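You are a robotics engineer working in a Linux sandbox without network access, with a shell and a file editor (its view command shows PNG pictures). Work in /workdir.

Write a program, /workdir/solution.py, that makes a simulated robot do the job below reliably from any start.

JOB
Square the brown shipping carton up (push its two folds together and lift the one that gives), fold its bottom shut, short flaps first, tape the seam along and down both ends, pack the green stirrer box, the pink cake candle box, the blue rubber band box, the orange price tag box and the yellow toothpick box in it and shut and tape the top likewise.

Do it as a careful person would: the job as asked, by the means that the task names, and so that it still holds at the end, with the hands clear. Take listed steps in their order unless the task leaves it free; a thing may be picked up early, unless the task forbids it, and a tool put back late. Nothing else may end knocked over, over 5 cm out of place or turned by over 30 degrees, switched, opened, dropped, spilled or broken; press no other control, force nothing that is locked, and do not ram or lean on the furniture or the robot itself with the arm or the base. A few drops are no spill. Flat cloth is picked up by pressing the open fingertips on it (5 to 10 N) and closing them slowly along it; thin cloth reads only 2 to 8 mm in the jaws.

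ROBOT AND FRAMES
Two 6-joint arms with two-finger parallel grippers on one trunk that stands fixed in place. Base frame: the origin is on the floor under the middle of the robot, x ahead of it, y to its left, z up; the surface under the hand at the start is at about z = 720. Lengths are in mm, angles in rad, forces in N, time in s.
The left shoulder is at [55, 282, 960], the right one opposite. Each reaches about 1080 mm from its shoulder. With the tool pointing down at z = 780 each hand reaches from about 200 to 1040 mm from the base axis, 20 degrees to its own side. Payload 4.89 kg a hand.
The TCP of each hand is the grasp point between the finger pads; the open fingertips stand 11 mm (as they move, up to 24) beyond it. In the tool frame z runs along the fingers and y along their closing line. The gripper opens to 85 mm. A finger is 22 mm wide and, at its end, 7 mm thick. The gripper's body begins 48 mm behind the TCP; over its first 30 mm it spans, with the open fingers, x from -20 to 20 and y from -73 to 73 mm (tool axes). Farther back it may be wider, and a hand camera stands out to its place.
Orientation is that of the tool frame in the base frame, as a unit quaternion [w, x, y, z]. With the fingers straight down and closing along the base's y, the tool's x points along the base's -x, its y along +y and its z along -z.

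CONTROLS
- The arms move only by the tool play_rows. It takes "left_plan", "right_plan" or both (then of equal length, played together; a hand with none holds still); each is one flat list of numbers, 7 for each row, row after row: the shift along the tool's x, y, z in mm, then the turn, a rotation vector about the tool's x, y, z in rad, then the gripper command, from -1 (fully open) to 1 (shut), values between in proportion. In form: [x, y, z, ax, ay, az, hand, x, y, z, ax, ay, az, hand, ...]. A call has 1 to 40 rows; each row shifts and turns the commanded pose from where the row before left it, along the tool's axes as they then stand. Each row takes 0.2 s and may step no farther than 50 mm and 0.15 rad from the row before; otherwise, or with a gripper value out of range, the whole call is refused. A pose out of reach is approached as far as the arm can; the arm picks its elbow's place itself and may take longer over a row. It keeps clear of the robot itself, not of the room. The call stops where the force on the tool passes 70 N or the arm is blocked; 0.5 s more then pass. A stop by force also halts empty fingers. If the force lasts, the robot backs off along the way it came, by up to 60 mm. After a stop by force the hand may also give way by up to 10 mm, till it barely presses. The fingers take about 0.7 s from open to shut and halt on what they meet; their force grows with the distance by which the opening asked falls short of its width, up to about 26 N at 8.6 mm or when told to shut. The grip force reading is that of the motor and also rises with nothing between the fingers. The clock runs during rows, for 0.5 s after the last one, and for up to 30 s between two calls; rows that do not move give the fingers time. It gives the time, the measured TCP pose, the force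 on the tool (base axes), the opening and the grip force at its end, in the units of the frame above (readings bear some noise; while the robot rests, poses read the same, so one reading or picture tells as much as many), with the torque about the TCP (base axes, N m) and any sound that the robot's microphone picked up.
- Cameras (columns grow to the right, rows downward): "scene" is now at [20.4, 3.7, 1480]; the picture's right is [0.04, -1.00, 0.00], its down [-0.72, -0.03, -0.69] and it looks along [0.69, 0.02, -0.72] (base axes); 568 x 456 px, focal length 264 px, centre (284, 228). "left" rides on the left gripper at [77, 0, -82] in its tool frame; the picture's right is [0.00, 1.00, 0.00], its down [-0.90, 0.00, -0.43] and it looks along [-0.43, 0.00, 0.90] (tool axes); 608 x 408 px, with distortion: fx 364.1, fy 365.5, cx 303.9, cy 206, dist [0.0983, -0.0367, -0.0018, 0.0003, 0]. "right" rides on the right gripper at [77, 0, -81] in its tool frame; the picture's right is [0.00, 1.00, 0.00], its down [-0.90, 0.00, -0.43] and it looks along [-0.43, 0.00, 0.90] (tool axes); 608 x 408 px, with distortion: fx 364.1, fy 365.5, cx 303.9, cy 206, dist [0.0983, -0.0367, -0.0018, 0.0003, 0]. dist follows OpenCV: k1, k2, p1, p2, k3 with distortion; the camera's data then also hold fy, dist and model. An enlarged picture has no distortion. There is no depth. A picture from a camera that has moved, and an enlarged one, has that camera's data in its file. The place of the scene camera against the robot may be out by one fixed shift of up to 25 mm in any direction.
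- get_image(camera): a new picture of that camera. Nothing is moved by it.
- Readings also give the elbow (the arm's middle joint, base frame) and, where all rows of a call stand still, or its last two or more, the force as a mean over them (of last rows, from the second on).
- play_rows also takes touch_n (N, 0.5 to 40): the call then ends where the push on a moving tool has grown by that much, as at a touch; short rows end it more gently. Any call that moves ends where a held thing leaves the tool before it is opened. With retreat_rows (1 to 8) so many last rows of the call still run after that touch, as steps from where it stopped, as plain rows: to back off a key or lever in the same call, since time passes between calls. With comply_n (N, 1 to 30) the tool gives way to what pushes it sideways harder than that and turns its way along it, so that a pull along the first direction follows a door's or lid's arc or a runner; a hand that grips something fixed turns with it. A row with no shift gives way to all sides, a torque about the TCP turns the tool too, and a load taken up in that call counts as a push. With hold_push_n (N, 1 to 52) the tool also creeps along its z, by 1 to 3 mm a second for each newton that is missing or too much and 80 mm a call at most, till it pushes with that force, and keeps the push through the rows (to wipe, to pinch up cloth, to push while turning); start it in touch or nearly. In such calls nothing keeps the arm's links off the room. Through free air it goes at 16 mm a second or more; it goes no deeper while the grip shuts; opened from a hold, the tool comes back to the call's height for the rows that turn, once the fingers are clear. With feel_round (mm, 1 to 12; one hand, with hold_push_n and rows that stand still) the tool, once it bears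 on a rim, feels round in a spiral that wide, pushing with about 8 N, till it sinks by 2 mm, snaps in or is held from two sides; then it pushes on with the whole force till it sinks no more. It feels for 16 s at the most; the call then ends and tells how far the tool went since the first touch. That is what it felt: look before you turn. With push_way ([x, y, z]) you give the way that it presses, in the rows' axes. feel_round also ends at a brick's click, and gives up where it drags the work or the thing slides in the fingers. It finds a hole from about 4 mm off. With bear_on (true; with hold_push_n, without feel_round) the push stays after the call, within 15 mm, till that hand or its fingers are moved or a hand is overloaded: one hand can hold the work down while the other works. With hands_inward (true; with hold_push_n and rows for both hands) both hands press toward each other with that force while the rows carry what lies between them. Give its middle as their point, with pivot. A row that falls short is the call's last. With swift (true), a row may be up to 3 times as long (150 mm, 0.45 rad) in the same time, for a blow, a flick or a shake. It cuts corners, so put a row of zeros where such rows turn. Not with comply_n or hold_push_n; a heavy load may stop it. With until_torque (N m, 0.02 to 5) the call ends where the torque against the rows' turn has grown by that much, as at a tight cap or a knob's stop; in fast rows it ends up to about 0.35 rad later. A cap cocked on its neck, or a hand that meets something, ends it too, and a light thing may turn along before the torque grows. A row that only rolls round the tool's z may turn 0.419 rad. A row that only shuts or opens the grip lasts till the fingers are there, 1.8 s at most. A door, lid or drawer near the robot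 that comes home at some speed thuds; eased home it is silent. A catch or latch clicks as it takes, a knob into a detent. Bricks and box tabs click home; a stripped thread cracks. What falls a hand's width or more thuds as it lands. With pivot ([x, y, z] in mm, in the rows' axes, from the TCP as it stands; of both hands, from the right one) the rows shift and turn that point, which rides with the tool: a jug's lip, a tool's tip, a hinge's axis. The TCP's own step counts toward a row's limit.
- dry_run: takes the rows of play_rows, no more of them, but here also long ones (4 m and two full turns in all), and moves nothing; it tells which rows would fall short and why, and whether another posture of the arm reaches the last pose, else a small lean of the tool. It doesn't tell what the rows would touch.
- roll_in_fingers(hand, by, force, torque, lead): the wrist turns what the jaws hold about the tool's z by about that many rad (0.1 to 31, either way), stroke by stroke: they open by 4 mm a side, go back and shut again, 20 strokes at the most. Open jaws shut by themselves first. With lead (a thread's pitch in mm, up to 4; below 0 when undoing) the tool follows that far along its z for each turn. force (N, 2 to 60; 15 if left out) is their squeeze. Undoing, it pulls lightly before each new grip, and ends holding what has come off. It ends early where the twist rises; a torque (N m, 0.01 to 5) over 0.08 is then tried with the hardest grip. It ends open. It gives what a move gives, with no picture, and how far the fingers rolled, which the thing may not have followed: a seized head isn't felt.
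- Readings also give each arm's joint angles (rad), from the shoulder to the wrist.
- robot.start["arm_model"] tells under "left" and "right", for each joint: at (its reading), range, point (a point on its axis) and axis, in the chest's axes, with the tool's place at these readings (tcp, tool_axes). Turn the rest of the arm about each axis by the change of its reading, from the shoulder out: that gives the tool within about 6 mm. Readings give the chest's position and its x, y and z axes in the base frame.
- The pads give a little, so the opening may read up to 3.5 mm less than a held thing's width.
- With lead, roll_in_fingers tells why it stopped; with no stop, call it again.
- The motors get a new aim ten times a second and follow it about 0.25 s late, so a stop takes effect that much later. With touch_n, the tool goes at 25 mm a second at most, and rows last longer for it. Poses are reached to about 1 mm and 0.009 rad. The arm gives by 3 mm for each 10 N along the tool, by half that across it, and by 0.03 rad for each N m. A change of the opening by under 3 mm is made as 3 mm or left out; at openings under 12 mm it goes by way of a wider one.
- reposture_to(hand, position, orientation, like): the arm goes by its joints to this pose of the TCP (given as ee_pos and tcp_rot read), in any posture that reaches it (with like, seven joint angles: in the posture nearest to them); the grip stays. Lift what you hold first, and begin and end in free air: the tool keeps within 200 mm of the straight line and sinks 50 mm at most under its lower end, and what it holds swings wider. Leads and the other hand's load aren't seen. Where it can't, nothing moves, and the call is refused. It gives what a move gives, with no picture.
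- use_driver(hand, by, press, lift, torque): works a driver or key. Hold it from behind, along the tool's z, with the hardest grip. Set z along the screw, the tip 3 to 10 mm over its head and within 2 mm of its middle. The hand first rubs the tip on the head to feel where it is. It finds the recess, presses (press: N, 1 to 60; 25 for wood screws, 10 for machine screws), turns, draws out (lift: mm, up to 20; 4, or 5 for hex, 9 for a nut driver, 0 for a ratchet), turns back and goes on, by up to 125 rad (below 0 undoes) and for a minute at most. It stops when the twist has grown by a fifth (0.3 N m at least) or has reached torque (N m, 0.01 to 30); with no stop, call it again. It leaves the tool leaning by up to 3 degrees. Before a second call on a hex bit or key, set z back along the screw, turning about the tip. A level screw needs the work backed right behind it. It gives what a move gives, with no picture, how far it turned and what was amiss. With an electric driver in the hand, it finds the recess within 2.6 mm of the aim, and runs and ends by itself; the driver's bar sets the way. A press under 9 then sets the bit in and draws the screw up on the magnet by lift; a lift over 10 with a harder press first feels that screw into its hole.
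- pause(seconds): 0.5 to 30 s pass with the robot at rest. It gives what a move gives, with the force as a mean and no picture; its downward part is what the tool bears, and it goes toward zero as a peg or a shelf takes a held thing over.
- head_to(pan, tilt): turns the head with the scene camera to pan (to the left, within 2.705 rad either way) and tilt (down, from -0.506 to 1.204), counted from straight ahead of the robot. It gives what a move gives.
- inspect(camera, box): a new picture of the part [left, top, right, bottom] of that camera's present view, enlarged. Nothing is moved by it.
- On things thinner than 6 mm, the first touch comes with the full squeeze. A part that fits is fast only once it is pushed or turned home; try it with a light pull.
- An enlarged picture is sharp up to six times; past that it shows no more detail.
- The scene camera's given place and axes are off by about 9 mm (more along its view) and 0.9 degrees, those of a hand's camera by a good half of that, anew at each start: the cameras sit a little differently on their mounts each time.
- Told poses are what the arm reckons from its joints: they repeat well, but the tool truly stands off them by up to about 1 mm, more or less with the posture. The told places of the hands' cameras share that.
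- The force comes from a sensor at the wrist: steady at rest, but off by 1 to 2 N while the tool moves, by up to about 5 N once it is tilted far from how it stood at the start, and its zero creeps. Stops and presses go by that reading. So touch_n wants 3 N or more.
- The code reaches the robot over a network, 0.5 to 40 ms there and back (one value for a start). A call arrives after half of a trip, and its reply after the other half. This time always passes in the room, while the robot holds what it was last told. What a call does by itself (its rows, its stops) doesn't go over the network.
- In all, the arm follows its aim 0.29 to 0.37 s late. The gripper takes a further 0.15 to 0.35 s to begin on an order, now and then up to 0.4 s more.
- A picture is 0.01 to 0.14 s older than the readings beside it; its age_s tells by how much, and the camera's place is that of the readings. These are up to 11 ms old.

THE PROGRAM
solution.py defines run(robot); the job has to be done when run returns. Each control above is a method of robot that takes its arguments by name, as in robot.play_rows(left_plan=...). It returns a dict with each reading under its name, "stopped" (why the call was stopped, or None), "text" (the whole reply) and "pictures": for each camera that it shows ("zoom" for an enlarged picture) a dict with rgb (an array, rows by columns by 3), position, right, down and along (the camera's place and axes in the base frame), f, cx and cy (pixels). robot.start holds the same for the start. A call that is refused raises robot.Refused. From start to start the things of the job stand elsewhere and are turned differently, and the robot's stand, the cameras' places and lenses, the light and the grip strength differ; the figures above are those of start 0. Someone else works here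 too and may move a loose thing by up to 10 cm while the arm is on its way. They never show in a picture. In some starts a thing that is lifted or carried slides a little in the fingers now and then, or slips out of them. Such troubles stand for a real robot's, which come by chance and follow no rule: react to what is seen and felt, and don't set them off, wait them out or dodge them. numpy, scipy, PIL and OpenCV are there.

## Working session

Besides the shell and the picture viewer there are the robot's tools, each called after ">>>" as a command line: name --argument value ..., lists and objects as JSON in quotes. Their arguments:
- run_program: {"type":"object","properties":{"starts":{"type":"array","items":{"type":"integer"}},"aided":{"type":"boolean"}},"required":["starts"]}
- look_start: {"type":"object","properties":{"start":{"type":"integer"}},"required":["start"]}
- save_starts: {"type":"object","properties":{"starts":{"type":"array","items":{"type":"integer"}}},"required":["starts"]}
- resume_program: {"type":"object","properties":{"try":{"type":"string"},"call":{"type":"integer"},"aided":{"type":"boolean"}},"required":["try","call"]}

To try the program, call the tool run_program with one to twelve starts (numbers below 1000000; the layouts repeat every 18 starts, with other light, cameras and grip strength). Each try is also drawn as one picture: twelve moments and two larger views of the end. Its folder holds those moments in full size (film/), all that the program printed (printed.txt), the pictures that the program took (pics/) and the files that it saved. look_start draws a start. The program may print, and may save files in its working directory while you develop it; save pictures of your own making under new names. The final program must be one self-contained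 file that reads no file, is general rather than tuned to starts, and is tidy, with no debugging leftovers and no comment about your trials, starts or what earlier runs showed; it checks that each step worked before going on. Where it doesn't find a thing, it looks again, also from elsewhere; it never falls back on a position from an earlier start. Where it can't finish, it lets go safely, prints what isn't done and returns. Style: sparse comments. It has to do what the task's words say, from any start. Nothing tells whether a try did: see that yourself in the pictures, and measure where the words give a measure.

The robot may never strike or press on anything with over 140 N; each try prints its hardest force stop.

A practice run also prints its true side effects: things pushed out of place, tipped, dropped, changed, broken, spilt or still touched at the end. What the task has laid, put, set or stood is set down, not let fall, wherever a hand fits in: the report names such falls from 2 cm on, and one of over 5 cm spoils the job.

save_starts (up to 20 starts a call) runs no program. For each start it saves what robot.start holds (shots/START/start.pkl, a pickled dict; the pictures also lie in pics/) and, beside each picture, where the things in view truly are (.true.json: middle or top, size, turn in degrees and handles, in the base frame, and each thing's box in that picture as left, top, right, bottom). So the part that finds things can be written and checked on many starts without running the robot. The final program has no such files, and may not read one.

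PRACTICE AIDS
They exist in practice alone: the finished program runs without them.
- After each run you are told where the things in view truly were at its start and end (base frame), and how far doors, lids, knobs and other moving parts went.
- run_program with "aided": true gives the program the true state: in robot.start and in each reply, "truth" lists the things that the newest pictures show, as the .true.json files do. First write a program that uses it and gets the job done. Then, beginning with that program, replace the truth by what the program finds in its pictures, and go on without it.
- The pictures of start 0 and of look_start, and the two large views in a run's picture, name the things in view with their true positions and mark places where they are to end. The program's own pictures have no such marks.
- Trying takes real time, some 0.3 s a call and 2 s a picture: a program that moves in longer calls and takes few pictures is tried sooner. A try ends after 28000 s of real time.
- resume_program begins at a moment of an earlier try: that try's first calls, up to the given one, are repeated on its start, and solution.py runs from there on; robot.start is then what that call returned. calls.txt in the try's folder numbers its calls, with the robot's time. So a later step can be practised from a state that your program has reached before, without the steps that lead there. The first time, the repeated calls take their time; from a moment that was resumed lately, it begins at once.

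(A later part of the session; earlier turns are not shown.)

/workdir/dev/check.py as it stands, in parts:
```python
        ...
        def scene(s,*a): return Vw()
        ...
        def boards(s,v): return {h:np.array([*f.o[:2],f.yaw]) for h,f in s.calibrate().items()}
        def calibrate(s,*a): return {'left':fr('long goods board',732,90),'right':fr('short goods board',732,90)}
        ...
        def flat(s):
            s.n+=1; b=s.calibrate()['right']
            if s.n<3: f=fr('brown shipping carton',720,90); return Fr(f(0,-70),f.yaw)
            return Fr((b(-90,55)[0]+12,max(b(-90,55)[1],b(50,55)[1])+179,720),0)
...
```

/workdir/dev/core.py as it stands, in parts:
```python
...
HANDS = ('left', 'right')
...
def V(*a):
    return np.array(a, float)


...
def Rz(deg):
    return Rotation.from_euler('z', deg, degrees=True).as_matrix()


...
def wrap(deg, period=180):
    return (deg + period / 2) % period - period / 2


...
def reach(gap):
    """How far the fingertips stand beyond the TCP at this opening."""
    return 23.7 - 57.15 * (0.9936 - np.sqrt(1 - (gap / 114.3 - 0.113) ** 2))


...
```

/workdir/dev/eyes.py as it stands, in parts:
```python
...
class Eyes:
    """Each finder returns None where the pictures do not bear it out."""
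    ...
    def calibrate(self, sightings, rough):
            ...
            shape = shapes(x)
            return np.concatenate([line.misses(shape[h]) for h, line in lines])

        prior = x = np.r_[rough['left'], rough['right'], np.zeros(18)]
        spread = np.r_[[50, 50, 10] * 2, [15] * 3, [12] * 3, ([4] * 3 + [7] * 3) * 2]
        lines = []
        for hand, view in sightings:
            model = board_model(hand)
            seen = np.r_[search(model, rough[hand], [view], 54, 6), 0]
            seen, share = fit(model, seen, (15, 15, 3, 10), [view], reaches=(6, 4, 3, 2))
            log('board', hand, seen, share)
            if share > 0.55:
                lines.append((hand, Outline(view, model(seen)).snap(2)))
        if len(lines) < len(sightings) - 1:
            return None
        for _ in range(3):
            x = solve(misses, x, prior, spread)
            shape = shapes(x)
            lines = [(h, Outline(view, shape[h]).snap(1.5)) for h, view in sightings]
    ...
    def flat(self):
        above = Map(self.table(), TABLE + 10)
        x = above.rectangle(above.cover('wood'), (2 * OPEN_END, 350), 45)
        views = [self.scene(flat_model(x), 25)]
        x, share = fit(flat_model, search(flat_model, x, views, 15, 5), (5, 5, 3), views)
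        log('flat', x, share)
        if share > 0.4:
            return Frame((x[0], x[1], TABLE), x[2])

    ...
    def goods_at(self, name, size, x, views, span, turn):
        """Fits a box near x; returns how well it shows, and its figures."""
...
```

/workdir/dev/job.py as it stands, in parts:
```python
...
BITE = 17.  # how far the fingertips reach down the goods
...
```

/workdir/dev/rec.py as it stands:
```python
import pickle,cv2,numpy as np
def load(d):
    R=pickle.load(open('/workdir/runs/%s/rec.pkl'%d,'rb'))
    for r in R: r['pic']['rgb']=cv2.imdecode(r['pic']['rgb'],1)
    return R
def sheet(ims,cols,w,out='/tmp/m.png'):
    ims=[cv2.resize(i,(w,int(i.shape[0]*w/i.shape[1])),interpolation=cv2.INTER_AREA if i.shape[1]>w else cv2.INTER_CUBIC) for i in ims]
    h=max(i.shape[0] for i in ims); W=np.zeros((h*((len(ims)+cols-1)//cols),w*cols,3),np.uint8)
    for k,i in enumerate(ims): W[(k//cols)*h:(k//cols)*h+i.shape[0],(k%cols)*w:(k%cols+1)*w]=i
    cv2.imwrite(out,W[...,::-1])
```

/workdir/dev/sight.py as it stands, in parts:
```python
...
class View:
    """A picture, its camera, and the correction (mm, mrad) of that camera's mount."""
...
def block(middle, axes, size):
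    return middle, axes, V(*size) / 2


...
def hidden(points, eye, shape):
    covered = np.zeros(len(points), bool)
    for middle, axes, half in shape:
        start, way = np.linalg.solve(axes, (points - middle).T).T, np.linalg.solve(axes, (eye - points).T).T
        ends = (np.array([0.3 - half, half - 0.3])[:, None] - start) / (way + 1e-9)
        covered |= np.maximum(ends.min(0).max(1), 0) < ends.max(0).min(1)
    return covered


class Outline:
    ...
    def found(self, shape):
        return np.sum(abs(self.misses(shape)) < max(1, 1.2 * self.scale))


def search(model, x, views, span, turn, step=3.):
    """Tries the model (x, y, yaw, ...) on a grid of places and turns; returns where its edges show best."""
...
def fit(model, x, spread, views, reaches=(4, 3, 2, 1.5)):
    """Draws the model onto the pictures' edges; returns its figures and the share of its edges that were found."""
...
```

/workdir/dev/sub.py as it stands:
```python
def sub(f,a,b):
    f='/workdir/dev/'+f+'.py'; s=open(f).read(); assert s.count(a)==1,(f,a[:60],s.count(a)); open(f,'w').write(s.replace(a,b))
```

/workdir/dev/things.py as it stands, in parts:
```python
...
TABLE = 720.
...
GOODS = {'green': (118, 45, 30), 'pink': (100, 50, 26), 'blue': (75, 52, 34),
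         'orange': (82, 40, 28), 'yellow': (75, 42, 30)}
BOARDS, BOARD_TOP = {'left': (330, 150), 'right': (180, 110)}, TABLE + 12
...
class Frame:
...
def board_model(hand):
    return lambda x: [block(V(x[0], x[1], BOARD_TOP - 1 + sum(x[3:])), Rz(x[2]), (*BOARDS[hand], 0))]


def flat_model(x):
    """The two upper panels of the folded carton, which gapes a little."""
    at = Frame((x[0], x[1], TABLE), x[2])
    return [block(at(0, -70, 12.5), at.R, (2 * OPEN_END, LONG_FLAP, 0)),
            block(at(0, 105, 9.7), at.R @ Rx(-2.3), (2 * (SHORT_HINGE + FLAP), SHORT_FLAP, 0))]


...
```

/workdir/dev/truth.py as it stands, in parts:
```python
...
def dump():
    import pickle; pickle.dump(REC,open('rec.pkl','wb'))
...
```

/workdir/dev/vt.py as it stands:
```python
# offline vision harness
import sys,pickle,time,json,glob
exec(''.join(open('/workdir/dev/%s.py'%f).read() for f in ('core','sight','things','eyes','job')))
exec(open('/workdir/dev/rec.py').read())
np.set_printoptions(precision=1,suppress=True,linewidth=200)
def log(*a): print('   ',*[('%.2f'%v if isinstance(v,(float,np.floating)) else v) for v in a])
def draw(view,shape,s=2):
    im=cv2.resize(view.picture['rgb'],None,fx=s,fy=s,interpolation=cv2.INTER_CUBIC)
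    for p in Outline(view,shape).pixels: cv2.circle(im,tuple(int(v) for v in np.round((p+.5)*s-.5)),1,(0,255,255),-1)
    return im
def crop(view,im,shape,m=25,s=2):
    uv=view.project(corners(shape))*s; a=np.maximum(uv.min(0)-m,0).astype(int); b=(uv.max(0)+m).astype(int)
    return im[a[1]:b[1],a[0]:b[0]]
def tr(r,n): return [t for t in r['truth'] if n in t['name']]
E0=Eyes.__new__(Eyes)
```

View /tmp/m.png

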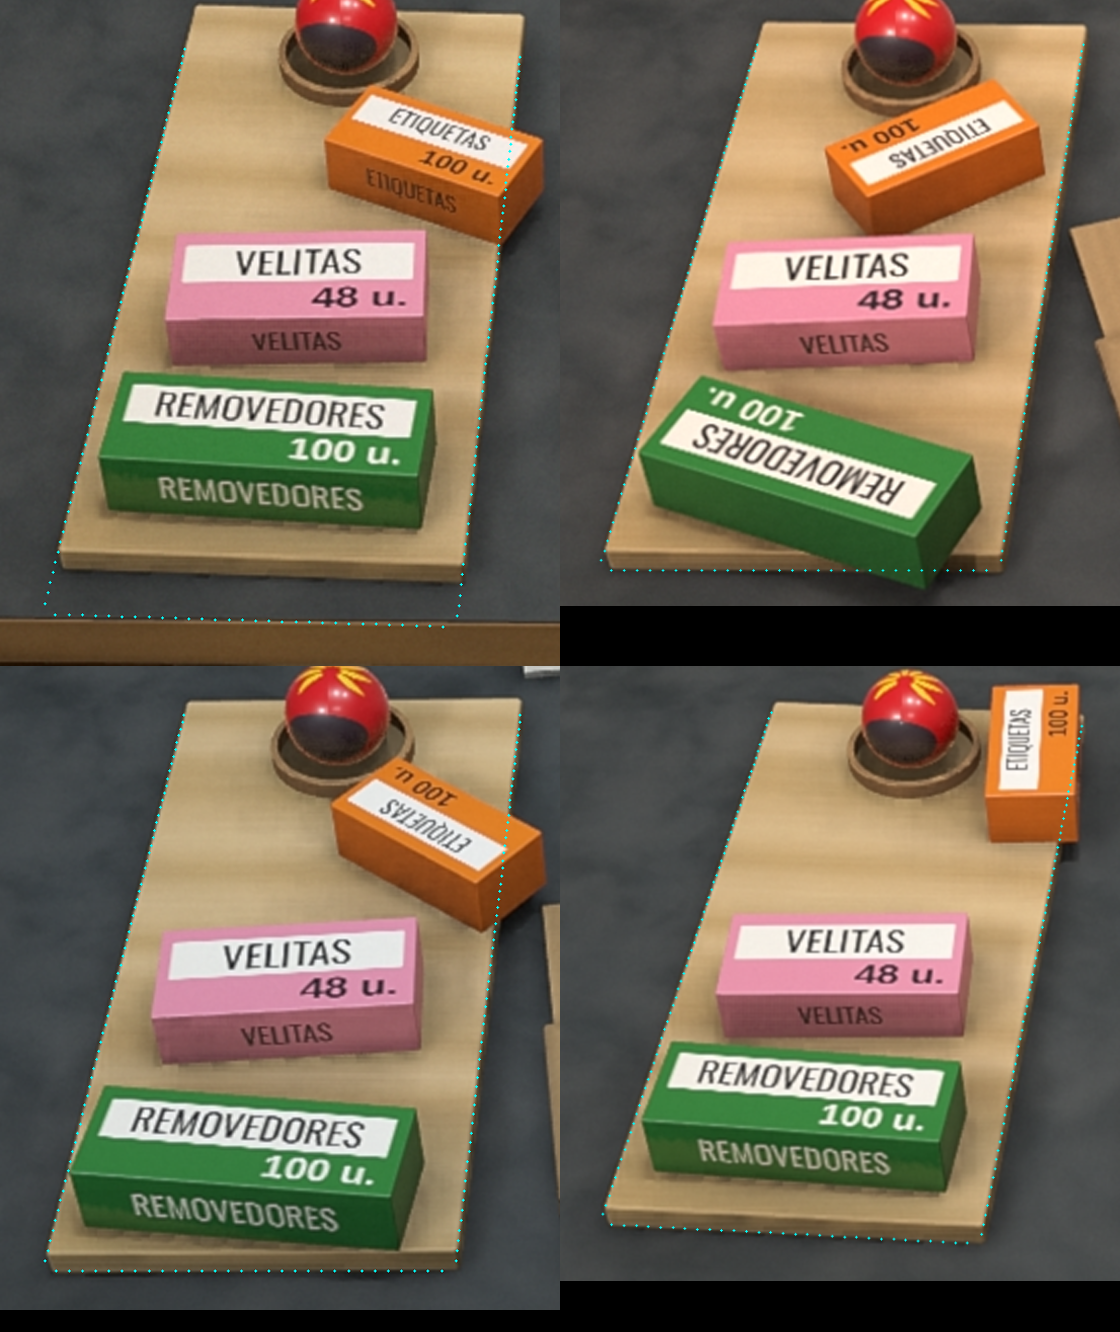

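```bash
cd /workdir; python3 - <<'E'
exec(open('/workdir/dev/sub.py').read())
sub('sight',"ends = (np.array([0.3 - half, half - 0.3])[:, None] - start) / (way + 1e-9)","ends = (V(-1, 1)[:, None, None] * np.maximum(half - 0.3, 0) - start) / (way + 1e-9)")
E
cat > dev/tcal.py <<'E'
exec(open('/workdir/dev/vt.py').read())
def truths(R):
    T={}
    for r in R[:10]:
        for t in r['truth']: T[t['name']]=t
    return T
def cal(d,show=False):
    global log
    R=load(d)[:12]; T=truths(R); E=Eyes.__new__(Eyes); E.fix={c:np.zeros(6) for c in ('scene',)+HANDS}
    VW=lambda i:View(R[i]['pic'],E.fix[R[i]['cam']])
    lg=log
    if not show: log=lambda *a:0
    rough=E.boards(VW(1)); B=E.calibrate([(HANDS[i%2],VW(i)) for i in range(2,10)],rough)
    out=[]
    if B:
        for h,n in zip(HANDS,('long','short')):
            t=T.get(n+' goods board')
            if t: out.append('%s %s %.1f'%(h[0],(B[h].o-t['centre'])[:2],wrap(B[h].yaw-t['yaw']-90)))
        for n in ('green','pink','blue','yellow'):
            t=[t for k,t in T.items() if k.startswith(n) and 'box' in k][0]
            w,x=E.goods_at(n,GOODS[n],(*t['centre'][:2],t['yaw'],t['centre'][2],0,0),[VW(2 if n in('green','pink') else 3)],10,6)
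            out.append('%s %s'%(n[0],x[:2]-t['centre'][:2]))
    log=lg; print(d[4:],' '.join(out),E.fix['scene'])
    return E
E
cat > /tmp/t.py <<'E'
exec(open('/workdir/dev/tcal.py').read())
D=['028_start%d'%s for s in (0,1,3,4,9,12)]
print('top only')
for d in D: cal(d)
print('block')
board_model=lambda hand:(lambda x: [block(V(x[0], x[1], BOARD_TOP - 6 + sum(x[3:])), Rz(x[2]), (*BOARDS[hand], 12))])
for d in D: cal(d)
E
python3 /tmp/t.py
```

```text
top only
start0 l [-0.5  0.5] 0.1 r [0.3 0.6] 0.3 g [0.7 0.8] p [0.1 0.7] b [ 2.5 -0.5] y [ 2.5 -0.5] [ 6.3  3.5  6.2  5.4 -1.  -1.8]
start1 l [0.6 0.6] -0.5 r [ 0.  -0.6] -0.1 g [10.   0.2] p [ 7.7 -0.3] b [ 9.8 -2. ] y [10.5 -2.2] [ 2.7 -6.6  4.5  7.6 -3.7 -4.6]
start3 l [-0.2  0.3] 0.4 r [-0.8  2.1] 0.1 g [1.7 1.3] p [0.6 1.2] b [ 4.4 -0.5] y [ 3.1 -0.2] [ 4.2 -5.1 -1.3 -4.9 -2.1  2.1]
start4 l [0.9 0. ] -1.8 r [-0.1  0. ] -1.9 g [2.1 3.6] p [0.8 1. ] b [-6.8 -1.4] y [-1.1  1.8] [-13.3   0.    7.4   4.6  25.5  18.7]
start9 l [ 0.7 -1.2] -0.9 r [-1.2  0.2] -0.4 g [12.1  1.6] p [ 9.1 -0.7] b [ 1.9 -1.9] y [ 2.8 -1.1] [-24.4  -5.4   5.1  10.1   5.3  22.2]
start12 l [0.2 0.2] -1.9 r [0.4 1.7] -1.3 g [2.3 5.6] p [-0.   1.5] b [-7.4 -0.9] y [-1.   1.9] [-10.4   7.6  -0.1 -10.3  26.3  15.6]
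block
start0 l [-0.6  0.6] -0.1 r [0.4 0. ] 0.1 g [0.4 1.3] p [-0.  1.] b [ 0.8 -0.5] y [ 0.7 -0.3] [ 2.5  5.1  4.4  7.2  2.5 -1.4]
start1 l [0.5 1. ] -0.1 r [ 0.2 -0.7] -0.1 g [0.6 0.5] p [-0.6  0.4] b [ 1.8 -1.3] y [ 2.5 -1.8] [ 6.2  6.2 -1.7 14.2 -7.4 -4.8]
start3 l [-0.4  0.4] 0.3 r [-0.8  1.5] -0.1 g [0.8 1.2] p [0.1 1.1] b [ 2.9 -0.7] y [ 1.7 -0.4] [ 3.4 -4.3 -3.2 -4.  -1.1  2.9]
start4 l [0.8 0.7] -0.8 r [ 0.3 -0.2] -1.7 g [0.7 1.6] p [0.8 0.7] b [-6.9 -1.6] y [-10.4   0.5] [ 2.5  1.1  6.7  6.9 11.5  6. ]
start9  [-15.5  -5.7 -11.3   6.1  -0.5   8. ]
start12 l [0.8 0.1] 0.3 r [0.7 1.6] -0.5 g [-2.3  2.1] p [-6.2  0.5] b [-6.3 -0.1] y [-10.3   1.6] [10.5 39.1  5.3 19.8  8.6 -6.7]
```

```bash
cd /workdir; cat > /tmp/t.py <<'E'
exec(open('/workdir/dev/tcal.py').read())
board_model=lambda hand:(lambda x: [block(V(x[0], x[1], BOARD_TOP - 6 + sum(x[3:])), Rz(x[2]), (*BOARDS[hand], 12))])
for s in (0,4,9,12):
    R=load('028_start%d'%s)[:10]; VW=lambda i:View(R[i]['pic'],np.zeros(6)); rough=E0.boards(VW(1)); print(s,rough)
    for i in (2,3,4,8):
        h=HANDS[i%2]; m=board_model(h); v=VW(i); out=[]
        for z in (-20,-10,0,10,20):
            x=search(m,np.r_[rough[h],z],[v],54,6,2.)
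            x,sh=fit(m,x,(15,15,3,10),[v],reaches=(3,3,2,1.5)); out.append('%s %.2f'%(x[[0,1,3]].round().astype(int),sh))
        print('  ',i,' | '.join(out))
E
time python3 /tmp/t.py
```

```text
0 {'left': array([748., 228.,   0.]), 'right': array([ 708., -300.,   -3.])}
   2 [750 230  -4] 0.78 | [750 230  -4] 0.78 | [750 230  -4] 0.78 | [750 230  -4] 0.78 | [750 230  -4] 0.78
   3 [ 714 -301   -5] 0.97 | [ 714 -301   -5] 0.97 | [ 714 -301   -5] 0.97 | [ 714 -301   -5] 0.96 | [ 714 -301   -5] 0.95
   4 [765 233 -15] 0.65 | [766 231   0] 0.78 | [750 230   1] 0.95 | [750 230   1] 0.95 | [791 236 -46] 0.67
   8 [745 212 -22] 0.46 | [756 214  -4] 0.66 | [754 216   0] 0.72 | [754 216   0] 0.72 | [754 216   0] 0.72
4 {'left': array([824., 136.,  -3.]), 'right': array([ 772., -384.,   -3.])}
   2 [827 135  -2] 0.82 | [827 135  -2] 0.82 | [827 135  -2] 0.82 | [827 135  -2] 0.82 | [827 135  -2] 0.83
   3 [ 777 -385   -6] 0.82 | [ 778 -386   -7] 0.82 | [ 777 -385   -6] 0.81 | [ 777 -385   -6] 0.81 | [ 777 -385   -6] 0.80
   4 [834 122 -24] 0.62 | [852 120  -9] 0.60 | [852 119   6] 0.74 | [836 119   8] 0.91 | [836 119   8] 0.91
   8 [851 111 -24] 0.42 | [826 115 -12] 0.44 | [836 116   0] 0.61 | [833 118   6] 0.68 | [825 121  20] 0.41
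9 {'left': array([828., 200.,   0.]), 'right': array([ 772., -332.,   -3.])}
   2 [852 207 -22] 0.70 | [852 207 -22] 0.70 | [851 207 -22] 0.71 | [829 202   5] 0.43 | [818 200  18] 0.45
   3 [ 783 -339  -13] 0.78 | [ 782 -339  -12] 0.93 | [ 781 -338  -10] 0.89 | [ 781 -338  -10] 0.89 | [ 781 -338  -10] 0.88
   4 [851 227 -14] 0.60 | [851 227 -14] 0.61 | [851 227 -14] 0.61 | [822 223  11] 0.35 | [823 221  19] 0.40
   8 [852 216 -14] 0.90 | [852 216 -13] 0.90 | [850 217 -10] 0.78 | [831 218   7] 0.65 | [835 219  16] 0.72
12 {'left': array([884., 252.,   0.]), 'right': array([ 816., -304.,    3.])}
   2 [897 253 -30] 0.41 | [859 244  12] 0.58 | [876 248   3] 0.62 | [855 242  17] 0.67 | [855 242  17] 0.67
   3 [ 840 -314  -24] 0.73 | [ 815 -302    1] 0.90 | [ 815 -302    1] 0.89 | [ 814 -301    3] 0.92 | [ 814 -301    2] 0.89
   4 [869 224 -10] 0.83 | [862 224  -9] 0.94 | [862 224  -9] 0.94 | [850 224   7] 0.62 | [838 223  23] 0.71
   8 [845 211 -13] 0.53 | [844 214 -10] 0.88 | [843 214  -9] 0.85 | [835 219  12] 0.60 | [832 221  19] 0.62
real	2m0.587s
user	1m18.846s
sys	0m3.311s
```

```bash
cd /workdir; python3 - <<'E'
exec(open('/workdir/dev/sub.py').read())
sub('things',"""    return lambda x: [block(V(x[0], x[1], BOARD_TOP - 1 + sum(x[3:])), Rz(x[2]), (*BOARDS[hand], 0))]""",
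"""    return lambda x: [block(V(x[0], x[1], (TABLE + BOARD_TOP) / 2 + sum(x[3:])), Rz(x[2]), (*BOARDS[hand], BOARD_TOP - TABLE))]""")
sub('eyes',"""            seen = np.r_[search(model, rough[hand], [view], 54, 6), 0]
            seen, share = fit(model, seen, (15, 15, 3, 10), [view], reaches=(6, 4, 3, 2))
""","""            seen, share = max((fit(model, search(model, (*rough[hand], z), [view], 54, 5), (15, 15, 3, 10), [view])
                               for z in (-20, -7, 7, 20)), key=lambda found: found[1])
""")
E
cat > /tmp/t.py <<'E'
exec(open('/workdir/dev/tcal.py').read())
for s in sys.argv[1:]: cal('028_start'+s,s in('4',))
E
(python3 /tmp/t.py 0 1 3 > /tmp/a.txt &  python3 /tmp/t.py 4 9 12 > /tmp/b.txt; wait); cat /tmp/a.txt /tmp/b.txt | cut -c1-200
```

```text
start0 l [-0.6  0.6] -0.1 r [0.4 0. ] 0.1 g [0.4 1.2] p [-0.  1.] b [ 0.8 -0.5] y [ 0.8 -0.3] [ 2.6  5.1  4.4  7.2  2.5 -1.4]
start1 l [0.3 0.6] -0.6 r [ 0.  -0.8] -0.3 g [1.6 1.1] p [-0.4  0.5] b [ 0.7 -1.5] y [ 0.8 -1.2] [ 0.4  4.4 -1.5 12.3 -2.2 -3.1]
start3 l [-0.4  0.4] 0.3 r [-0.8  1.5] -0.1 g [0.8 1.3] p [0.1 1.1] b [ 2.8 -0.7] y [ 1.6 -0.4] [ 3.1 -4.2 -3.2 -3.9 -0.9  2.9]
    board left [826.6 134.8  -2.2  -2. ] 0.83
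    board right [ 776.6 -385.2   -2.6   -5.8] 0.82
    board left [836.4 119.   -1.8   7.5] 0.91
    board right [ 795.2 -398.7   -3.1   -7.7] 0.65
    board left [835.1 117.6  -1.8   6.7] 0.94
    board right [ 792.3 -393.5   -3.2  -10. ] 0.83
    board left [833.  118.2  -1.7   5.7] 0.67
    board right [ 783.  -391.6   -3.    -9.8] 0.76
    calibrated [ 834.6  119.4   -1.8  787.7 -397.3   -2.5   12.6   -0.5   10.9    7.6    2.    -9.5   -0.5   -1.4    5.5    5.5    5.2    2.6   -1.9    0.6  -10.3    4.6   -5.7  -13. ] [77.8 83.9 89.9
start4 l [0.6 1.4] 0.2 r [0.7 0.7] -0.5 g [2.2 0.6] p [1.1 1. ] b [ 4.7 -0.5] y [1. 0.] [12.6 -0.5 10.9  7.6  2.  -9.5]
start9 l [-0.3 -0.2] 0.2 r [-1.   0.3] 0.4 g [2.6 0.7] p [-0.8  0. ] b [ 2.3 -0.6] y [ 3.2 -1.5] [-13.1   3.7   1.5  14.7  -5.4   7.2]
start12 l [0.8 0.2] 0.2 r [1.1 1.8] 0.4 g [4.9 1.6] p [1.7 0.8] b [4.9 0.1] y [1.6 1. ] [ 16.6   9.7  10.   -2.2   2.9 -10.7]
```

```bash
cd /workdir; cat > /tmp/t.py <<'E'
exec(open('/workdir/dev/tcal.py').read())
ims=[]
for s in (0,9):
    E=cal('028_start%d'%s); R=load('028_start%d'%s)
    for i,r in enumerate(R):
        if r['tag'].startswith('table<flat'):
            it=iter((i,i+1)); E.scene=lambda *a:View(R[next(it)]['pic'],E.fix['scene'])
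            lg=log; log=lambda *a:sys.stdout.write('%s %.2f '%a[1:]); f=E.flat(); log=lg
            t=[t for k in (i,i+1) for t in R[k]['truth'] if t['name']=='brown shipping carton']
            print(i,t and (Frame(t[0]['centre'],t[0]['yaw']+90)(0,-70)[:2],t[0]['yaw']+90))
            if i in (14,16,18): v=View(R[i+1]['pic'],E.fix['scene']); sh=flat_model((*f.o[:2],f.yaw)); ims.append(draw(v,sh))
sheet(ims,3,400)
E
python3 /tmp/t.py
```

```text
start0 l [-0.6  0.6] -0.1 r [0.4 0. ] 0.1 g [0.4 1.2] p [-0.  1.] b [ 0.8 -0.5] y [ 0.8 -0.3] [ 2.6  5.1  4.4  7.2  2.5 -1.4]
[731.7 -59.1  -5.6] 0.73 10 (array([731.7, -59.6]), -6.0)
[731.4 -59.1  -5.6] 0.56 12 (array([731.7, -59.6]), -6.0)
[598.1 -60.3  -0.4] 0.49 14 (array([641.8, -62. ]), -1.0)
[598.  -59.8  -0.2] 0.45 16 (array([641.8, -62. ]), -1.0)
[679.4 -64.9  -0.1] 0.54 18 (array([681., -66.]), 0.0)
[679.4 -65.2  -0.2] 0.52 20 (array([681., -66.]), 0.0)
[598.1 -67.5  -0.2] 0.44 22 (array([638.2, -65. ]), 1.0)
[598.  -67.3  -0.2] 0.48 24 (array([638.2, -65. ]), 1.0)
[677.6 -61.4   2. ] 0.55 26 (array([678.4, -62. ]), 2.0)
[677.6 -61.3   2.1] 0.54 28 (array([678.4, -62. ]), 2.0)
[597.7 -64.6   0.1] 0.43 30 (array([639.2, -63. ]), 1.0)
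[598.1 -65.   -0.2] 0.47 32 (array([639.2, -63. ]), 1.0)
[677.7 -61.6   2.1] 0.56 34 (array([678.4, -62. ]), 2.0)
[677.7 -61.5   2.2] 0.54 36 (array([678.4, -62. ]), 2.0)
[597.6 -64.8   0.3] 0.41 38 (array([639.2, -64. ]), 1.0)
start9 l [-0.3 -0.2] 0.2 r [-1.   0.3] 0.4 g [2.6 0.7] p [-0.8  0. ] b [ 2.3 -0.6] y [ 3.2 -1.5] [-13.1   3.7   1.5  14.7  -5.4   7.2]
[781.6 -56.7   7.3] 0.56 10 (array([782.5, -56.5]), 7.0)
[781.4 -56.7   7.3] 0.55 12 (array([782.5, -56.5]), 7.0)
[710.9 -74.1   1.3] 0.51 14 (array([712.2, -74. ]), 1.0)
[710.8 -74.1   1.2] 0.55 16 (array([712.2, -74. ]), 1.0)
[707.3 -77.    1. ] 0.55 18 (array([709.2, -77. ]), 1.0)
[707.5 -77.    1. ] 0.66 20 (array([709.2, -77. ]), 1.0)
```

View /tmp/m.png

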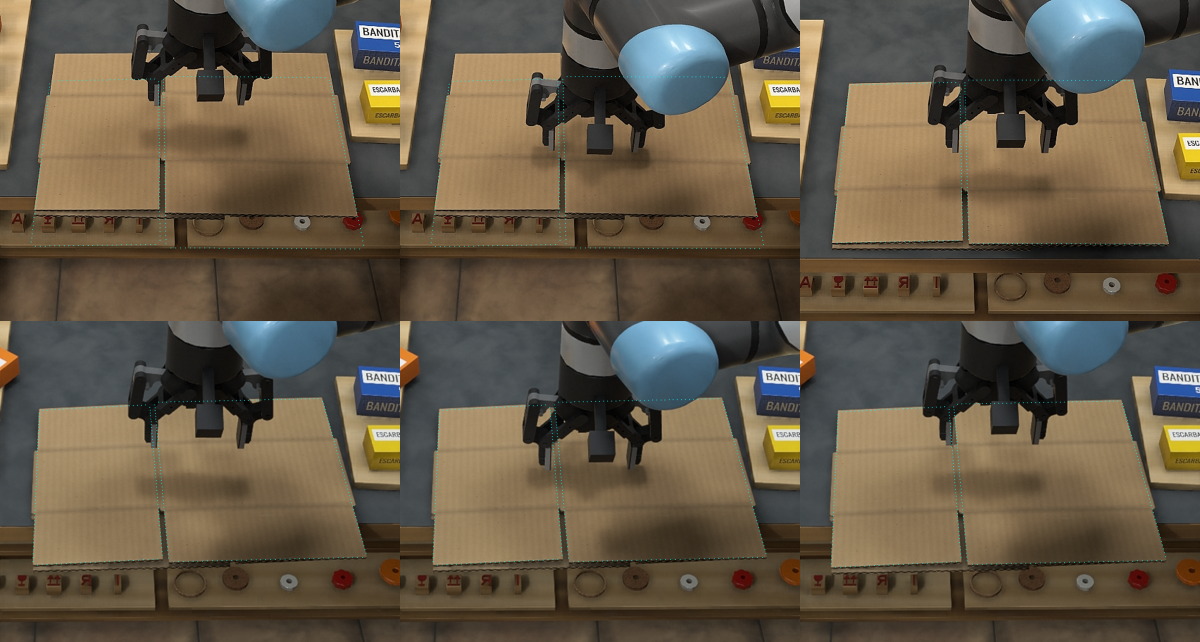

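```bash
cd /workdir; python3 - <<'E'
exec(open('/workdir/dev/sub.py').read())
sub('eyes',"""        views = [self.scene(flat_model(x), 25)]
        x, share = fit(flat_model, search(flat_model, x, views, 15, 5), (5, 5, 3), views)
""","""        views = [self.scene(flat_model(x), 50)]
        x, share = fit(flat_model, search(flat_model, x, views, (72, 30), 6), (5, 5, 3), views)
""")
E
cat > /tmp/t.py <<'E'
exec(open('/workdir/dev/tcal.py').read())
import os
for s in map(int,sys.argv[1:]):
    fn='/tmp/E028_%d.pkl'%s
    if not os.path.exists(fn): pickle.dump(cal('028_start%d'%s).fix,open(fn,'wb'))
    E=Eyes.__new__(Eyes); E.fix=pickle.load(open(fn,'rb')); R=load('028_start%d'%s)[:26]
    for i,r in enumerate(R[:-1]):
        if r['tag'].startswith('table<flat'):
            it=iter((i,i+1)); E.scene=lambda *a:View(R[next(it)]['pic'],E.fix['scene'])
            t=[t for k in (i,i+1) for t in R[k]['truth'] if t['name']=='brown shipping carton']
            tv=np.r_[Frame(t[0]['centre'],t[0]['yaw']+90)(0,-70)[:2],t[0]['yaw']+90] if t else np.zeros(3)
            lg=log; log=lambda *a:sys.stdout.write('%s %.2f | '%(a[1]-tv,a[2])); f=E.flat(); log=lg
    print()
E
(python3 /tmp/t.py 0 1 3 > /tmp/a.txt &  python3 /tmp/t.py 4 9 12 > /tmp/b.txt; wait); cat /tmp/a.txt /tmp/b.txt | grep -v ^start | cut -c1-250
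```

```text
[0.  0.5 0.4] 0.73 | [-0.3  0.5  0.4] 0.56 | [-1.1  0.2 -0.2] 0.58 | [-1.3  0.3 -0.3] 0.55 | [-1.6  1.1 -0.1] 0.54 | [-1.6  0.8 -0.2] 0.52 | [-0.4  0.2  0.3] 0.56 | [-0.5  0.4  0.4] 0.57 | 
[-0.5 -0.1 -0.3] 0.76 | [-0.7 -0.2 -0.3] 0.63 | [-0.3  0.   0.3] 0.58 | [-0.3 -0.1  0.2] 0.57 | [-1.2 -0.2 -0.5] 0.61 | [-1.4 -0.2 -0.5] 0.58 | [-1.  -0.3  0.3] 0.61 | [-0.9 -0.2  0.4] 0.75 | 
[-1.3  0.7  0.2] 0.71 | [-1.6  0.6  0.2] 0.55 | [-1.9  0.8 -0.1] 0.50 | [-1.8  0.9 -0.1] 0.53 | [-1.8  1.2  0.1] 0.55 | [-1.8  1.3  0.2] 0.57 | [-1.4  1.  -0.1] 0.55 | [-1.3  1.1 -0.1] 0.55 | 
[ 0.3  1.  -0.3] 0.73 | [ 0.1  1.1 -0.3] 0.59 | [0.  0.7 0.2] 0.55 | [0.  0.8 0.2] 0.57 | [1.2 0.3 0.6] 0.57 | [1.3 0.4 0.6] 0.73 | 
[-0.9 -0.3  0.3] 0.56 | [-1.1 -0.2  0.3] 0.55 | [-1.3 -0.1  0.3] 0.51 | [-1.5 -0.1  0.2] 0.55 | [-1.9 -0.   0. ] 0.55 | [-1.7  0.   0. ] 0.66 | 
[-0.8  0.8 -0.4] 0.57 | [-1.   0.7 -0.4] 0.48 | [-0.9  0.3 -0.3] 0.56 | [-1.   0.2 -0.4] 0.56 | [-0.3  1.1  0.5] 0.58 | [-0.4  1.2  0.5] 0.56 | [-0.2  0.7  0.4] 0.58 | [-0.   0.8  0.4] 0.67 | 
```

```bash
cd /workdir; grep -vE "^[0-9]+ (board|calibrated|  roll|opened|over|(green|pink|blue|orange|yellow) \()" runs/028_start1/log.txt | cut -c1-150 | sed -n 2,200p
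```

```text
16 flat [ 809.7 -118.9   -2. ] 0.70
26 flat [ 809.7 -119.    -2. ] 0.65
32 flat [ 729.2 -120.8    2.5] 0.63
34 flat [ 729.3 -120.9    2.5] 0.67
38 flat [ 727.2 -121.9    1.8] 0.63
40 flat [ 727.2 -122.     1.8] 0.68
45 flat [ 726.2 -122.1    1.6] 0.64
49 flat [ 726.2 -122.     1.6] 0.72
52 floor 0.29
55 push [ 0.  28.6  4.3] [ -3.5 -30.3   7.1]
65 alone [ 1.6 -0.3  6.9] | w [ 722 -122  827] y-89; bw 80
68 top 3.7 [-0.1 -0.5  1.3] [0.5 1.5 5.7] | w [ 722 -123  827] y-89; bw 80
70 right alone [0.6 1.1 6.2] | w [ 722 -123  827] y-89; bw 80
85 back [-1.   0.5  5.3] | w [723 -99 828] y-88; bw 94
90 rest | w [723 -98 828] y-88; bw 94
90 carton [728.5 -98.1   0.9   4.2] 0.73
96 squeeze [1.1 9.9 1. ] [-3.1 -5.  -2.3]
100 turned [2.8 9.8 0.2] [-4.9 -7.9 -2.7]
104 tumbled | w [ 750 -104  841] y0; bw 90
108 carton [ 757.7 -104.8   -0.5    0.5    0.1   -1.2] 0.65
113 ready | w [ 750 -104  841] y0; bw 90
115 half [-7.4 -1.7  2.5] [5.4 0.4 1.4] | w [ 760 -104  841] y0; rbf 47; lbf 43; bw 94
117 far [-4.   0.   3.8] [0.1 0.2 4.2] | w [ 760 -102  841] y-1; rbf 46; lbf 92; bw 93
122 again [ 0.5  0.7 -0.5] [-0.4 -0.2  4.3] | w [ 760 -102  841] y-1; rbf 23; lbf 92; bw 93
126 near [ 1.3 -1.4  3.4] [0.9 1.1 3.3] | w [ 761 -102  841] y-2; lbf 92; rbf 88; bw 93
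127 short [ 1.3 -0.2  4.1] [1.2 0.1 1.8] | w [ 761 -102  841] y-2; rbf 91; lbf 91; bw 93
130 edge [ 0.9 -0.4  4. ] [-1.4  0.3  4.5] | w [ 761 -102  841] y-2; rbf 91; lbf 91; bw 93
132 right flap [0.5 2.9 4.1] [-0.9 -2.6  5.5] | w [ 761 -100  841] y-2; bbf 20; rbf 91; lbf 91; bw 93
134 right flap [0.4 1.8 4.5] [ 2.2 -1.   4.4] | w [ 761 -100  841] y-2; bbf 50; rbf 91; lbf 91; bw 93
136 right flap [ 1.5 -2.1  4.3] [-1.   4.6  6.3] | w [ 761 -102  841] y-2; bbf 90; lbf 91; rbf 91; bw 93
137 right flap [ 1.8 -2.1  3.8] [-2.8  3.9 13. ] | w [ 761 -102  841] y-2; bbf 90; lbf 91; rbf 91; bw 93
143 left half [-2.5  3.2  6.8] [-1.7 -1.8 12.3] | w [ 761 -106  841] y-1; bbf 90; lbf 90; rbf 90; fbf 35; bw 93
149 left flap [-2.2 -1.3 16.8] [ 0.9 -1.   9.2] | w [ 761 -104  841] y-1; rbf 90; bbf 90; fbf 90; bw 93; lbf 90
152 carton [ 759.6 -103.2   -2.3    0.4] 0.43
158 gun at [ 842.6 -517.5  749. ] 1.8
167 gun 22.0 [2.  5.2 0.5]
175 roller -1.3 1.5 0.97
175 sag 0.15 [-190.2   31.     0. ]
200 tape 0011334
234 carton [ 766.7 -102.6   -2.2   -3.1] 0.77
234 tape 44444444444444444444444444444
234 tape 444444444
242 gun down [-0.4 -0.4 -0.4]
250 carton [ 766.7 -102.6   -2.2   -3.2] 0.75
257 squeeze [3.4 8.3 0.8] [-3.9 -3.2 -1.5]
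260 turned [2.7 9.8 0.5] [-4.6 -7.5 -2.6]
264 tumbled | w [ 751 -104  828] y89; bw 93; rbf 90; bbf 90; fbf 90; lbf 90
264 carton [ 757.8 -104.8   -1.1   -2.6] 0.76
270 squeeze [ 0.2 11.2  0.8] [-1.8 -4.4  0.2]
273 turned [ 0.4 10.3  2.3] [-1.2 -7.7 -4.2]
277 tumbled | w [ 750 -104  772] y-2; bw 93; fbf 90; bbf 90
280 carton [ 756.2 -104.8   -2.6    2.3    1.3   -0.7] 0.76
288 spread [ 1.3 -0.1  5.4] [-2.  -0.3  4.6] | w [ 750 -105  772] y-2; btf -94; ftf -95; bw 93; fbf 90; bbf 90
293 carton [ 755.7 -105.    -2.9    2.1  -48.1  -49.2] 0.68
298 green near [722.8 188.8 -95.7 747.6   0.4   1.1] 0.69
304 green gap 44.0 [722.8 188.8 747.6] -95.7
307 carton [ 755.6 -105.1   -2.9    2.1  -48.1  -49.2] 0.68
311 held [ 0.1 -1.   1. ] 0.71
317 green down 0.00 [ 0.1  0.  18.7] 1.0 [ 0.8 -0.4  2.3]
323 green near [ 804.  -109.4   86.1  736.6    3.1   -0.1] 0.73
326 green packed [ 48.6  -1.9 -36.2] {1: 757.0, -1: 727.0} | w [ 752 -104  772] y-2; green  [802, -108, 742] y-93 t0; ftf -47; btf -47; bw 93
330 pink near [807.5 183.4  90.  744.7  -0.4  -0.1] 0.77
336 pink gap 49.1 [807.5 183.4 744.7] 90.0
339 carton [ 757.8 -104.9   -3.2    2.   -48.   -48.9] 0.71
343 held [ 0.4 -3.6 -0.6] 0.71
350 pink down 0.00 [ 0.4  0.  13.4] -0.57 [ 1.1  0.9 -0.3]
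356 pink near [ 710.6 -103.7   86.5  736.5    2.9    0.1] 1.00
358 pink packed [-47.2  -1.5 -36.3] {1: 757.0, -1: 753.0} | w [ 752 -104  772] y-2; pink c [710, -103, 740] y-93 t0; ftf -47; btf -47; bw 93
365 blue near [ 835.  -372.8   77.6  749.7    0.3    0. ] 1.00
371 blue gap 51.2 [ 835.  -372.8  749.7] 77.6
374 carton [ 757.5 -104.7   -3.3    2.3  -47.8  -49. ] 0.73
378 held [-0.8  1.5 -0.3] 0.49
378 held [12.8 -7.3  0.9] 0.54
378 held [-10.   -9.2  -9. ] 0.53
378 held [-4.8 12.   0.7] 0.62
378 held [-1.5  3.2 13.6] 0.33
378 held [ -0.1   0.7 -30.4] 0.60
384 blue down 0.00 [-4.8  0.  32.7] 0.65 [0.3 0.9 0.3]
391 blue near [ 801.4 -111.    85.6  773.2    0.2   -0. ] 1.00
394 blue packed [44.2 -3.8  0.5] {1: 791.0, -1: 753.0} | w [ 752 -104  772] y-2; blue r [803, -110, 774] y-94 t0; ftf -47; btf -47; bw 93
402 orange near [959.8 113.1   1.6 743.3   0.    0.1] 0.54
444 orange near [948.4 111.3   1.3 752.1   0.4   0. ] 0.58
494 orange near [948.5 111.5   1.8 752.3   1.5   0.1] 0.58
502 orange gap 39.2 [948.8 111.8 750.8] 2.1
506 carton [ 757.9 -104.8   -3.2    2.   -48.1  -48.9] 0.72
510 held [-3.2  5.3 -5.5] 0.50
510 held [9.2 1.  1.2] 0.41
510 held [-7.2 -0.6  1.5] 0.45
510 held [ 0.2 11.5 -5. ] 0.58
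510 held [-3.   4.7 12. ] 0.79
510 held [ -0.4   1.7 -15.6] 0.64
517 orange down 0.00 [-3.   0.  24.2] 12.0 [1.7 0.4 0.4]
522 orange near [ 711.4 -101.7   84.9  766.8   -0.3    0. ] 0.97
525 orange packed [-46.6   0.4  -5.9] {1: 791.0, -1: 781.0} | w [ 752 -104  772] y-2; orange [710, -101, 767] y-94 t0; ftf -47; btf -47; bw 93
530 yellow near [ 746.2 -358.9   83.4  748.     0.3    0. ] 0.85
536 yellow gap 41.6 [ 746.2 -358.9  748. ] 83.4
538 carton [ 757.4 -104.7   -3.3    2.3  -47.6  -49. ] 0.75
542 held [2.2 0.1 4.9] 0.42
542 held [ 9.9 -1.7 -4.2] 0.45
542 held [ -8.8 -10.2  -5.4] 0.52
542 held [-2.4 10.1 -3.1] 0.32
542 held [ 4.5 -6.9 14.5] 0.53
542 held [  5.7 -10.6  -2.7] 0.72
549 yellow down 12.8 [5.7 0.  9.5] -2.7 [ 0.3 -0.2  0.1]
552 carton [ 757.2 -104.8   -3.3    2.3  -47.5  -49. ] 0.78
556 held [2.1 0.3 4.6] 0.42
556 held [10.2 -2.3 -3.3] 0.36
556 held [-6.5 -9.1 -1. ] 0.54
556 held [-3.7 12.  -5. ] 0.41
556 held [ 4.3 -6.4 13.6] 0.58
556 held [  5.7 -10.9  -3.3] 0.72
562 yellow down 13.5 [5.7 0.  9.3] -3.3 [ 0.2  0.5 -0.1]
566 carton [ 757.4 -104.8   -3.3    2.2  -47.7  -48.9] 0.76
570 held [1.5 0.6 4. ] 0.44
570 held [ 9.9 -2.6 -3.6] 0.41
570 held [-9.1 -9.6 -5.3] 0.56
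570 held [-4.  11.9 -5.5] 0.41
570 held [ 3.9 -6.1 12.9] 0.53
570 held [  5.5 -10.7  -3.5] 0.72
576 yellow down 12.7 [5.5 0.  9.4] -3.5 [ 0.5 -0.2  0.6]
582 yellow near [707.9 -95.8  86.3 794.3  -4.9   0. ] 1.00
584 yellow packed [-49.9   6.2  21.5] {1: 791.0, -1: 811.0} | w [ 752 -104  772] y-2; yellow [710, -96, 796] y-93 t0; ftf -47; btf -47; bw 93
584 carton [ 757.4 -104.7   -3.3    2.2  -47.7  -48.9] 0.75
590 gather [2.4 2.9 0.5] [ 0.9 -1.8 -0.5] | w [ 752 -104  772] y-2; btf 6; ftf 6; bw 93; bbf 90; fbf 90
596 carton [ 757.2 -104.7   -3.2    2.2  -10.3  -10.9] 0.81
602 ready | w [ 752 -104  772] y-2; btf -10; ftf -10; lbf 90; rbf 90; bw 93
604 half [-4.3  1.   2.2] [ 4.7 -0.6  1.8] | w [ 755 -105  772] y-3; ltf 46; rtf 43; btf -10; ftf -10; bw 93; lbf 90; rbf 90
606 far [-3.9  0.5  2.5] [-0.6 -2.   4.3] | w [ 755 -105  772] y-3; ltf 46; rtf 90; btf -10; bw 93; ftf -10; rbf 90; lbf 90
611 again [2. 1. 0.] [-0.6  0.2  3.6] | w [ 756 -105  772] y-3; rtf 92; ltf 23; btf -10; ftf -10; bw 93; rbf 90; bbf 90
614 near [2.7 1.5 3.4] [0.7 0.3 2.8] | w [ 756 -104  772] y-3; rtf 91; ftf -10; ltf 87; btf -10; bw 93; fbf 90; rbf 90
616 short [2.2 2.4 4.5] [ 0.3 -0.1  2.9] | w [ 756 -104  772] y-3; ftf -10; ltf 89; rtf 89; btf -10; fbf 90; bw 93; bbf 90
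620 edge [3.  0.2 4.3] [-1.8 -0.1  5.1] | w [ 756 -104  772] y-3; ftf -10; btf -8; ltf 89; rtf 89; fbf 90; bw 93; bbf 90
622 right flap [2.8 0.2 4.4] [0.1 1.6 4.1] | w [ 756 -104  772] y-3; ftf -10; btf 23; ltf 89; rtf 89; fbf 90; bw 93; bbf 90
624 right flap [2.5 0.8 4.4] [ 0.  -0.2  2.3] | w [ 756 -104  772] y-3; btf 52; ftf -10; ltf 89; rtf 89; fbf 90; bw 93; bbf 90
626 right flap [3.  0.  3.7] [-0.2  4.9  6.1] | w [ 756 -104  772] y-3; btf 90; rtf 90; ftf -10; ltf 90; bw 93; fbf 90; bbf 90
627 right flap [3.5 0.  2.8] [-3.6  5.4 13.1] | w [ 756 -104  772] y-3; btf 90; rtf 90; ftf -10; ltf 90; bw 93; fbf 90; bbf 90
633 left half [1.1 1.5 3.9] [-4.   4.5 13.2] | w [ 756 -105  772] y-3; btf 90; rtf 90; ltf 90; ftf 35; bw 93; bbf 90; rbf 90
639 left flap [-1.8 -0.5 15.6] [-0.8 -1.3  9.1] | w [ 756 -105  772] y-3; ltf 90; ftf 90; btf 90; lbf 90; rtf 90; bw 93; fbf 90; bbf 90
642 carton [ 757.1 -105.5   -2.9    1. ] 0.44
647 gun at [ 844.  -526.8  749. ] -8.2
656 gun 22.0 [-0.5  5.1  0.8]
664 roller 0.00 -1.5 0.97
664 sag 1.0 [-191.5   31.     0. ]
689 tape 0001133
722 carton [ 760.  -104.8   -3.4    4. ] 0.80
722 tape 44444444444444444444444444444
722 tape 444444444
730 gun down [-0.4 -0.7 -0.2]
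```

```bash
cd /workdir; cat > dev/tc.py <<'E'
exec(open('/workdir/dev/tcal.py').read())
import os
def eyes(d):
    fn='/tmp/E%s.pkl'%d.replace('start','')
    if not os.path.exists(fn): pickle.dump(cal(d).fix,open(fn,'wb'))
    E=Eyes.__new__(Eyes); E.fix=pickle.load(open(fn,'rb')); R=load(d)
    return E,R,lambda i:View(R[i]['pic'],E.fix[R[i]['cam']])
E
cat > /tmp/t.py <<'E'
exec(open('/workdir/dev/tc.py').read())
ims=[]
E,R,VW=eyes('028_start1'); names=iter(['green','pink','blue','orange','yellow','yellow','yellow'])
k=[i for i,r in enumerate(R) if r['tag'].startswith('hands<place')]; print(k,[R[i]['cam'] for i in k])
for i,n in zip((k[0],k[2],k[4],k[6],k[8]),GOODS):
    r=R[i]; p,Q=r['poses'][r['cam']]; t=[t for t in r['truth'] if t['name'].startswith(n) and 'box' in t['name']]
    size=GOODS[n]; usual=V(0,0,reach(size[1])+size[2]/2-BITE)
    print(n,t and ((V(*t[0]['centre'])-p)@Q-usual,t[0]['tilt']))
    sh=[block(p+Q@usual,Q,size)]; ims.append(draw(VW(i),sh))
ims.append(R[k[9]]['pic']['rgb'])
sheet(ims,3,420)
E
python3 /tmp/t.py
```

```text
[] []Traceback (most recent call last):
  File "/tmp/t.py", line 5, in <module>
    for i,n in zip((k[0],k[2],k[4],k[6],k[8]),GOODS):
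                    ~^^^
IndexError: list index out of range
```

View /tmp/m.png

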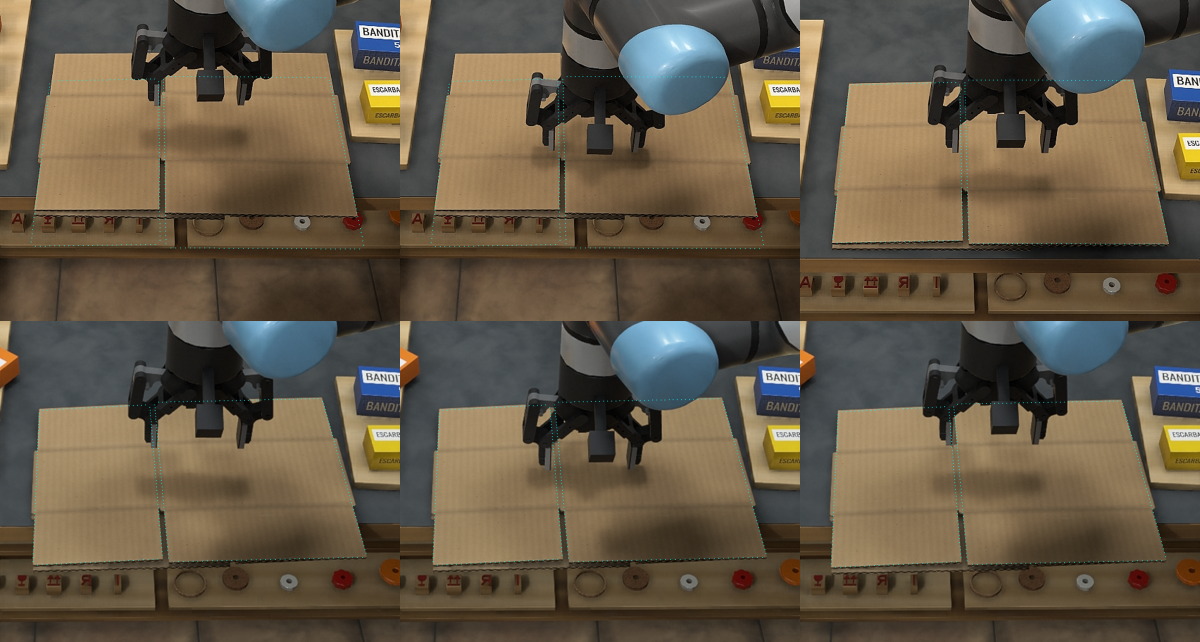

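```bash
cd /workdir; sed -i "s/r\['tag'\].startswith('hands<place')/'place' in r['tag'] and r['cam']!='scene'/" /tmp/t.py; python3 /tmp/t.py
```

```text
[71, 72, 78, 79, 85, 86, 103, 104, 110, 112, 114, 115] ['left', 'left', 'left', 'left', 'right', 'right', 'left', 'left', 'right', 'right', 'right', 'right']
green (array([-0.5, -0.2,  1.6]), 6)
pink (array([ 0.8,  0.3, -1.1]), 7)
blue (array([-2. ,  0.2,  1.2]), 7)
orange (array([-2.3, -0.2,  4.9]), 13)
yellow (array([-0.8,  0.3,  3.1]), 7)
```

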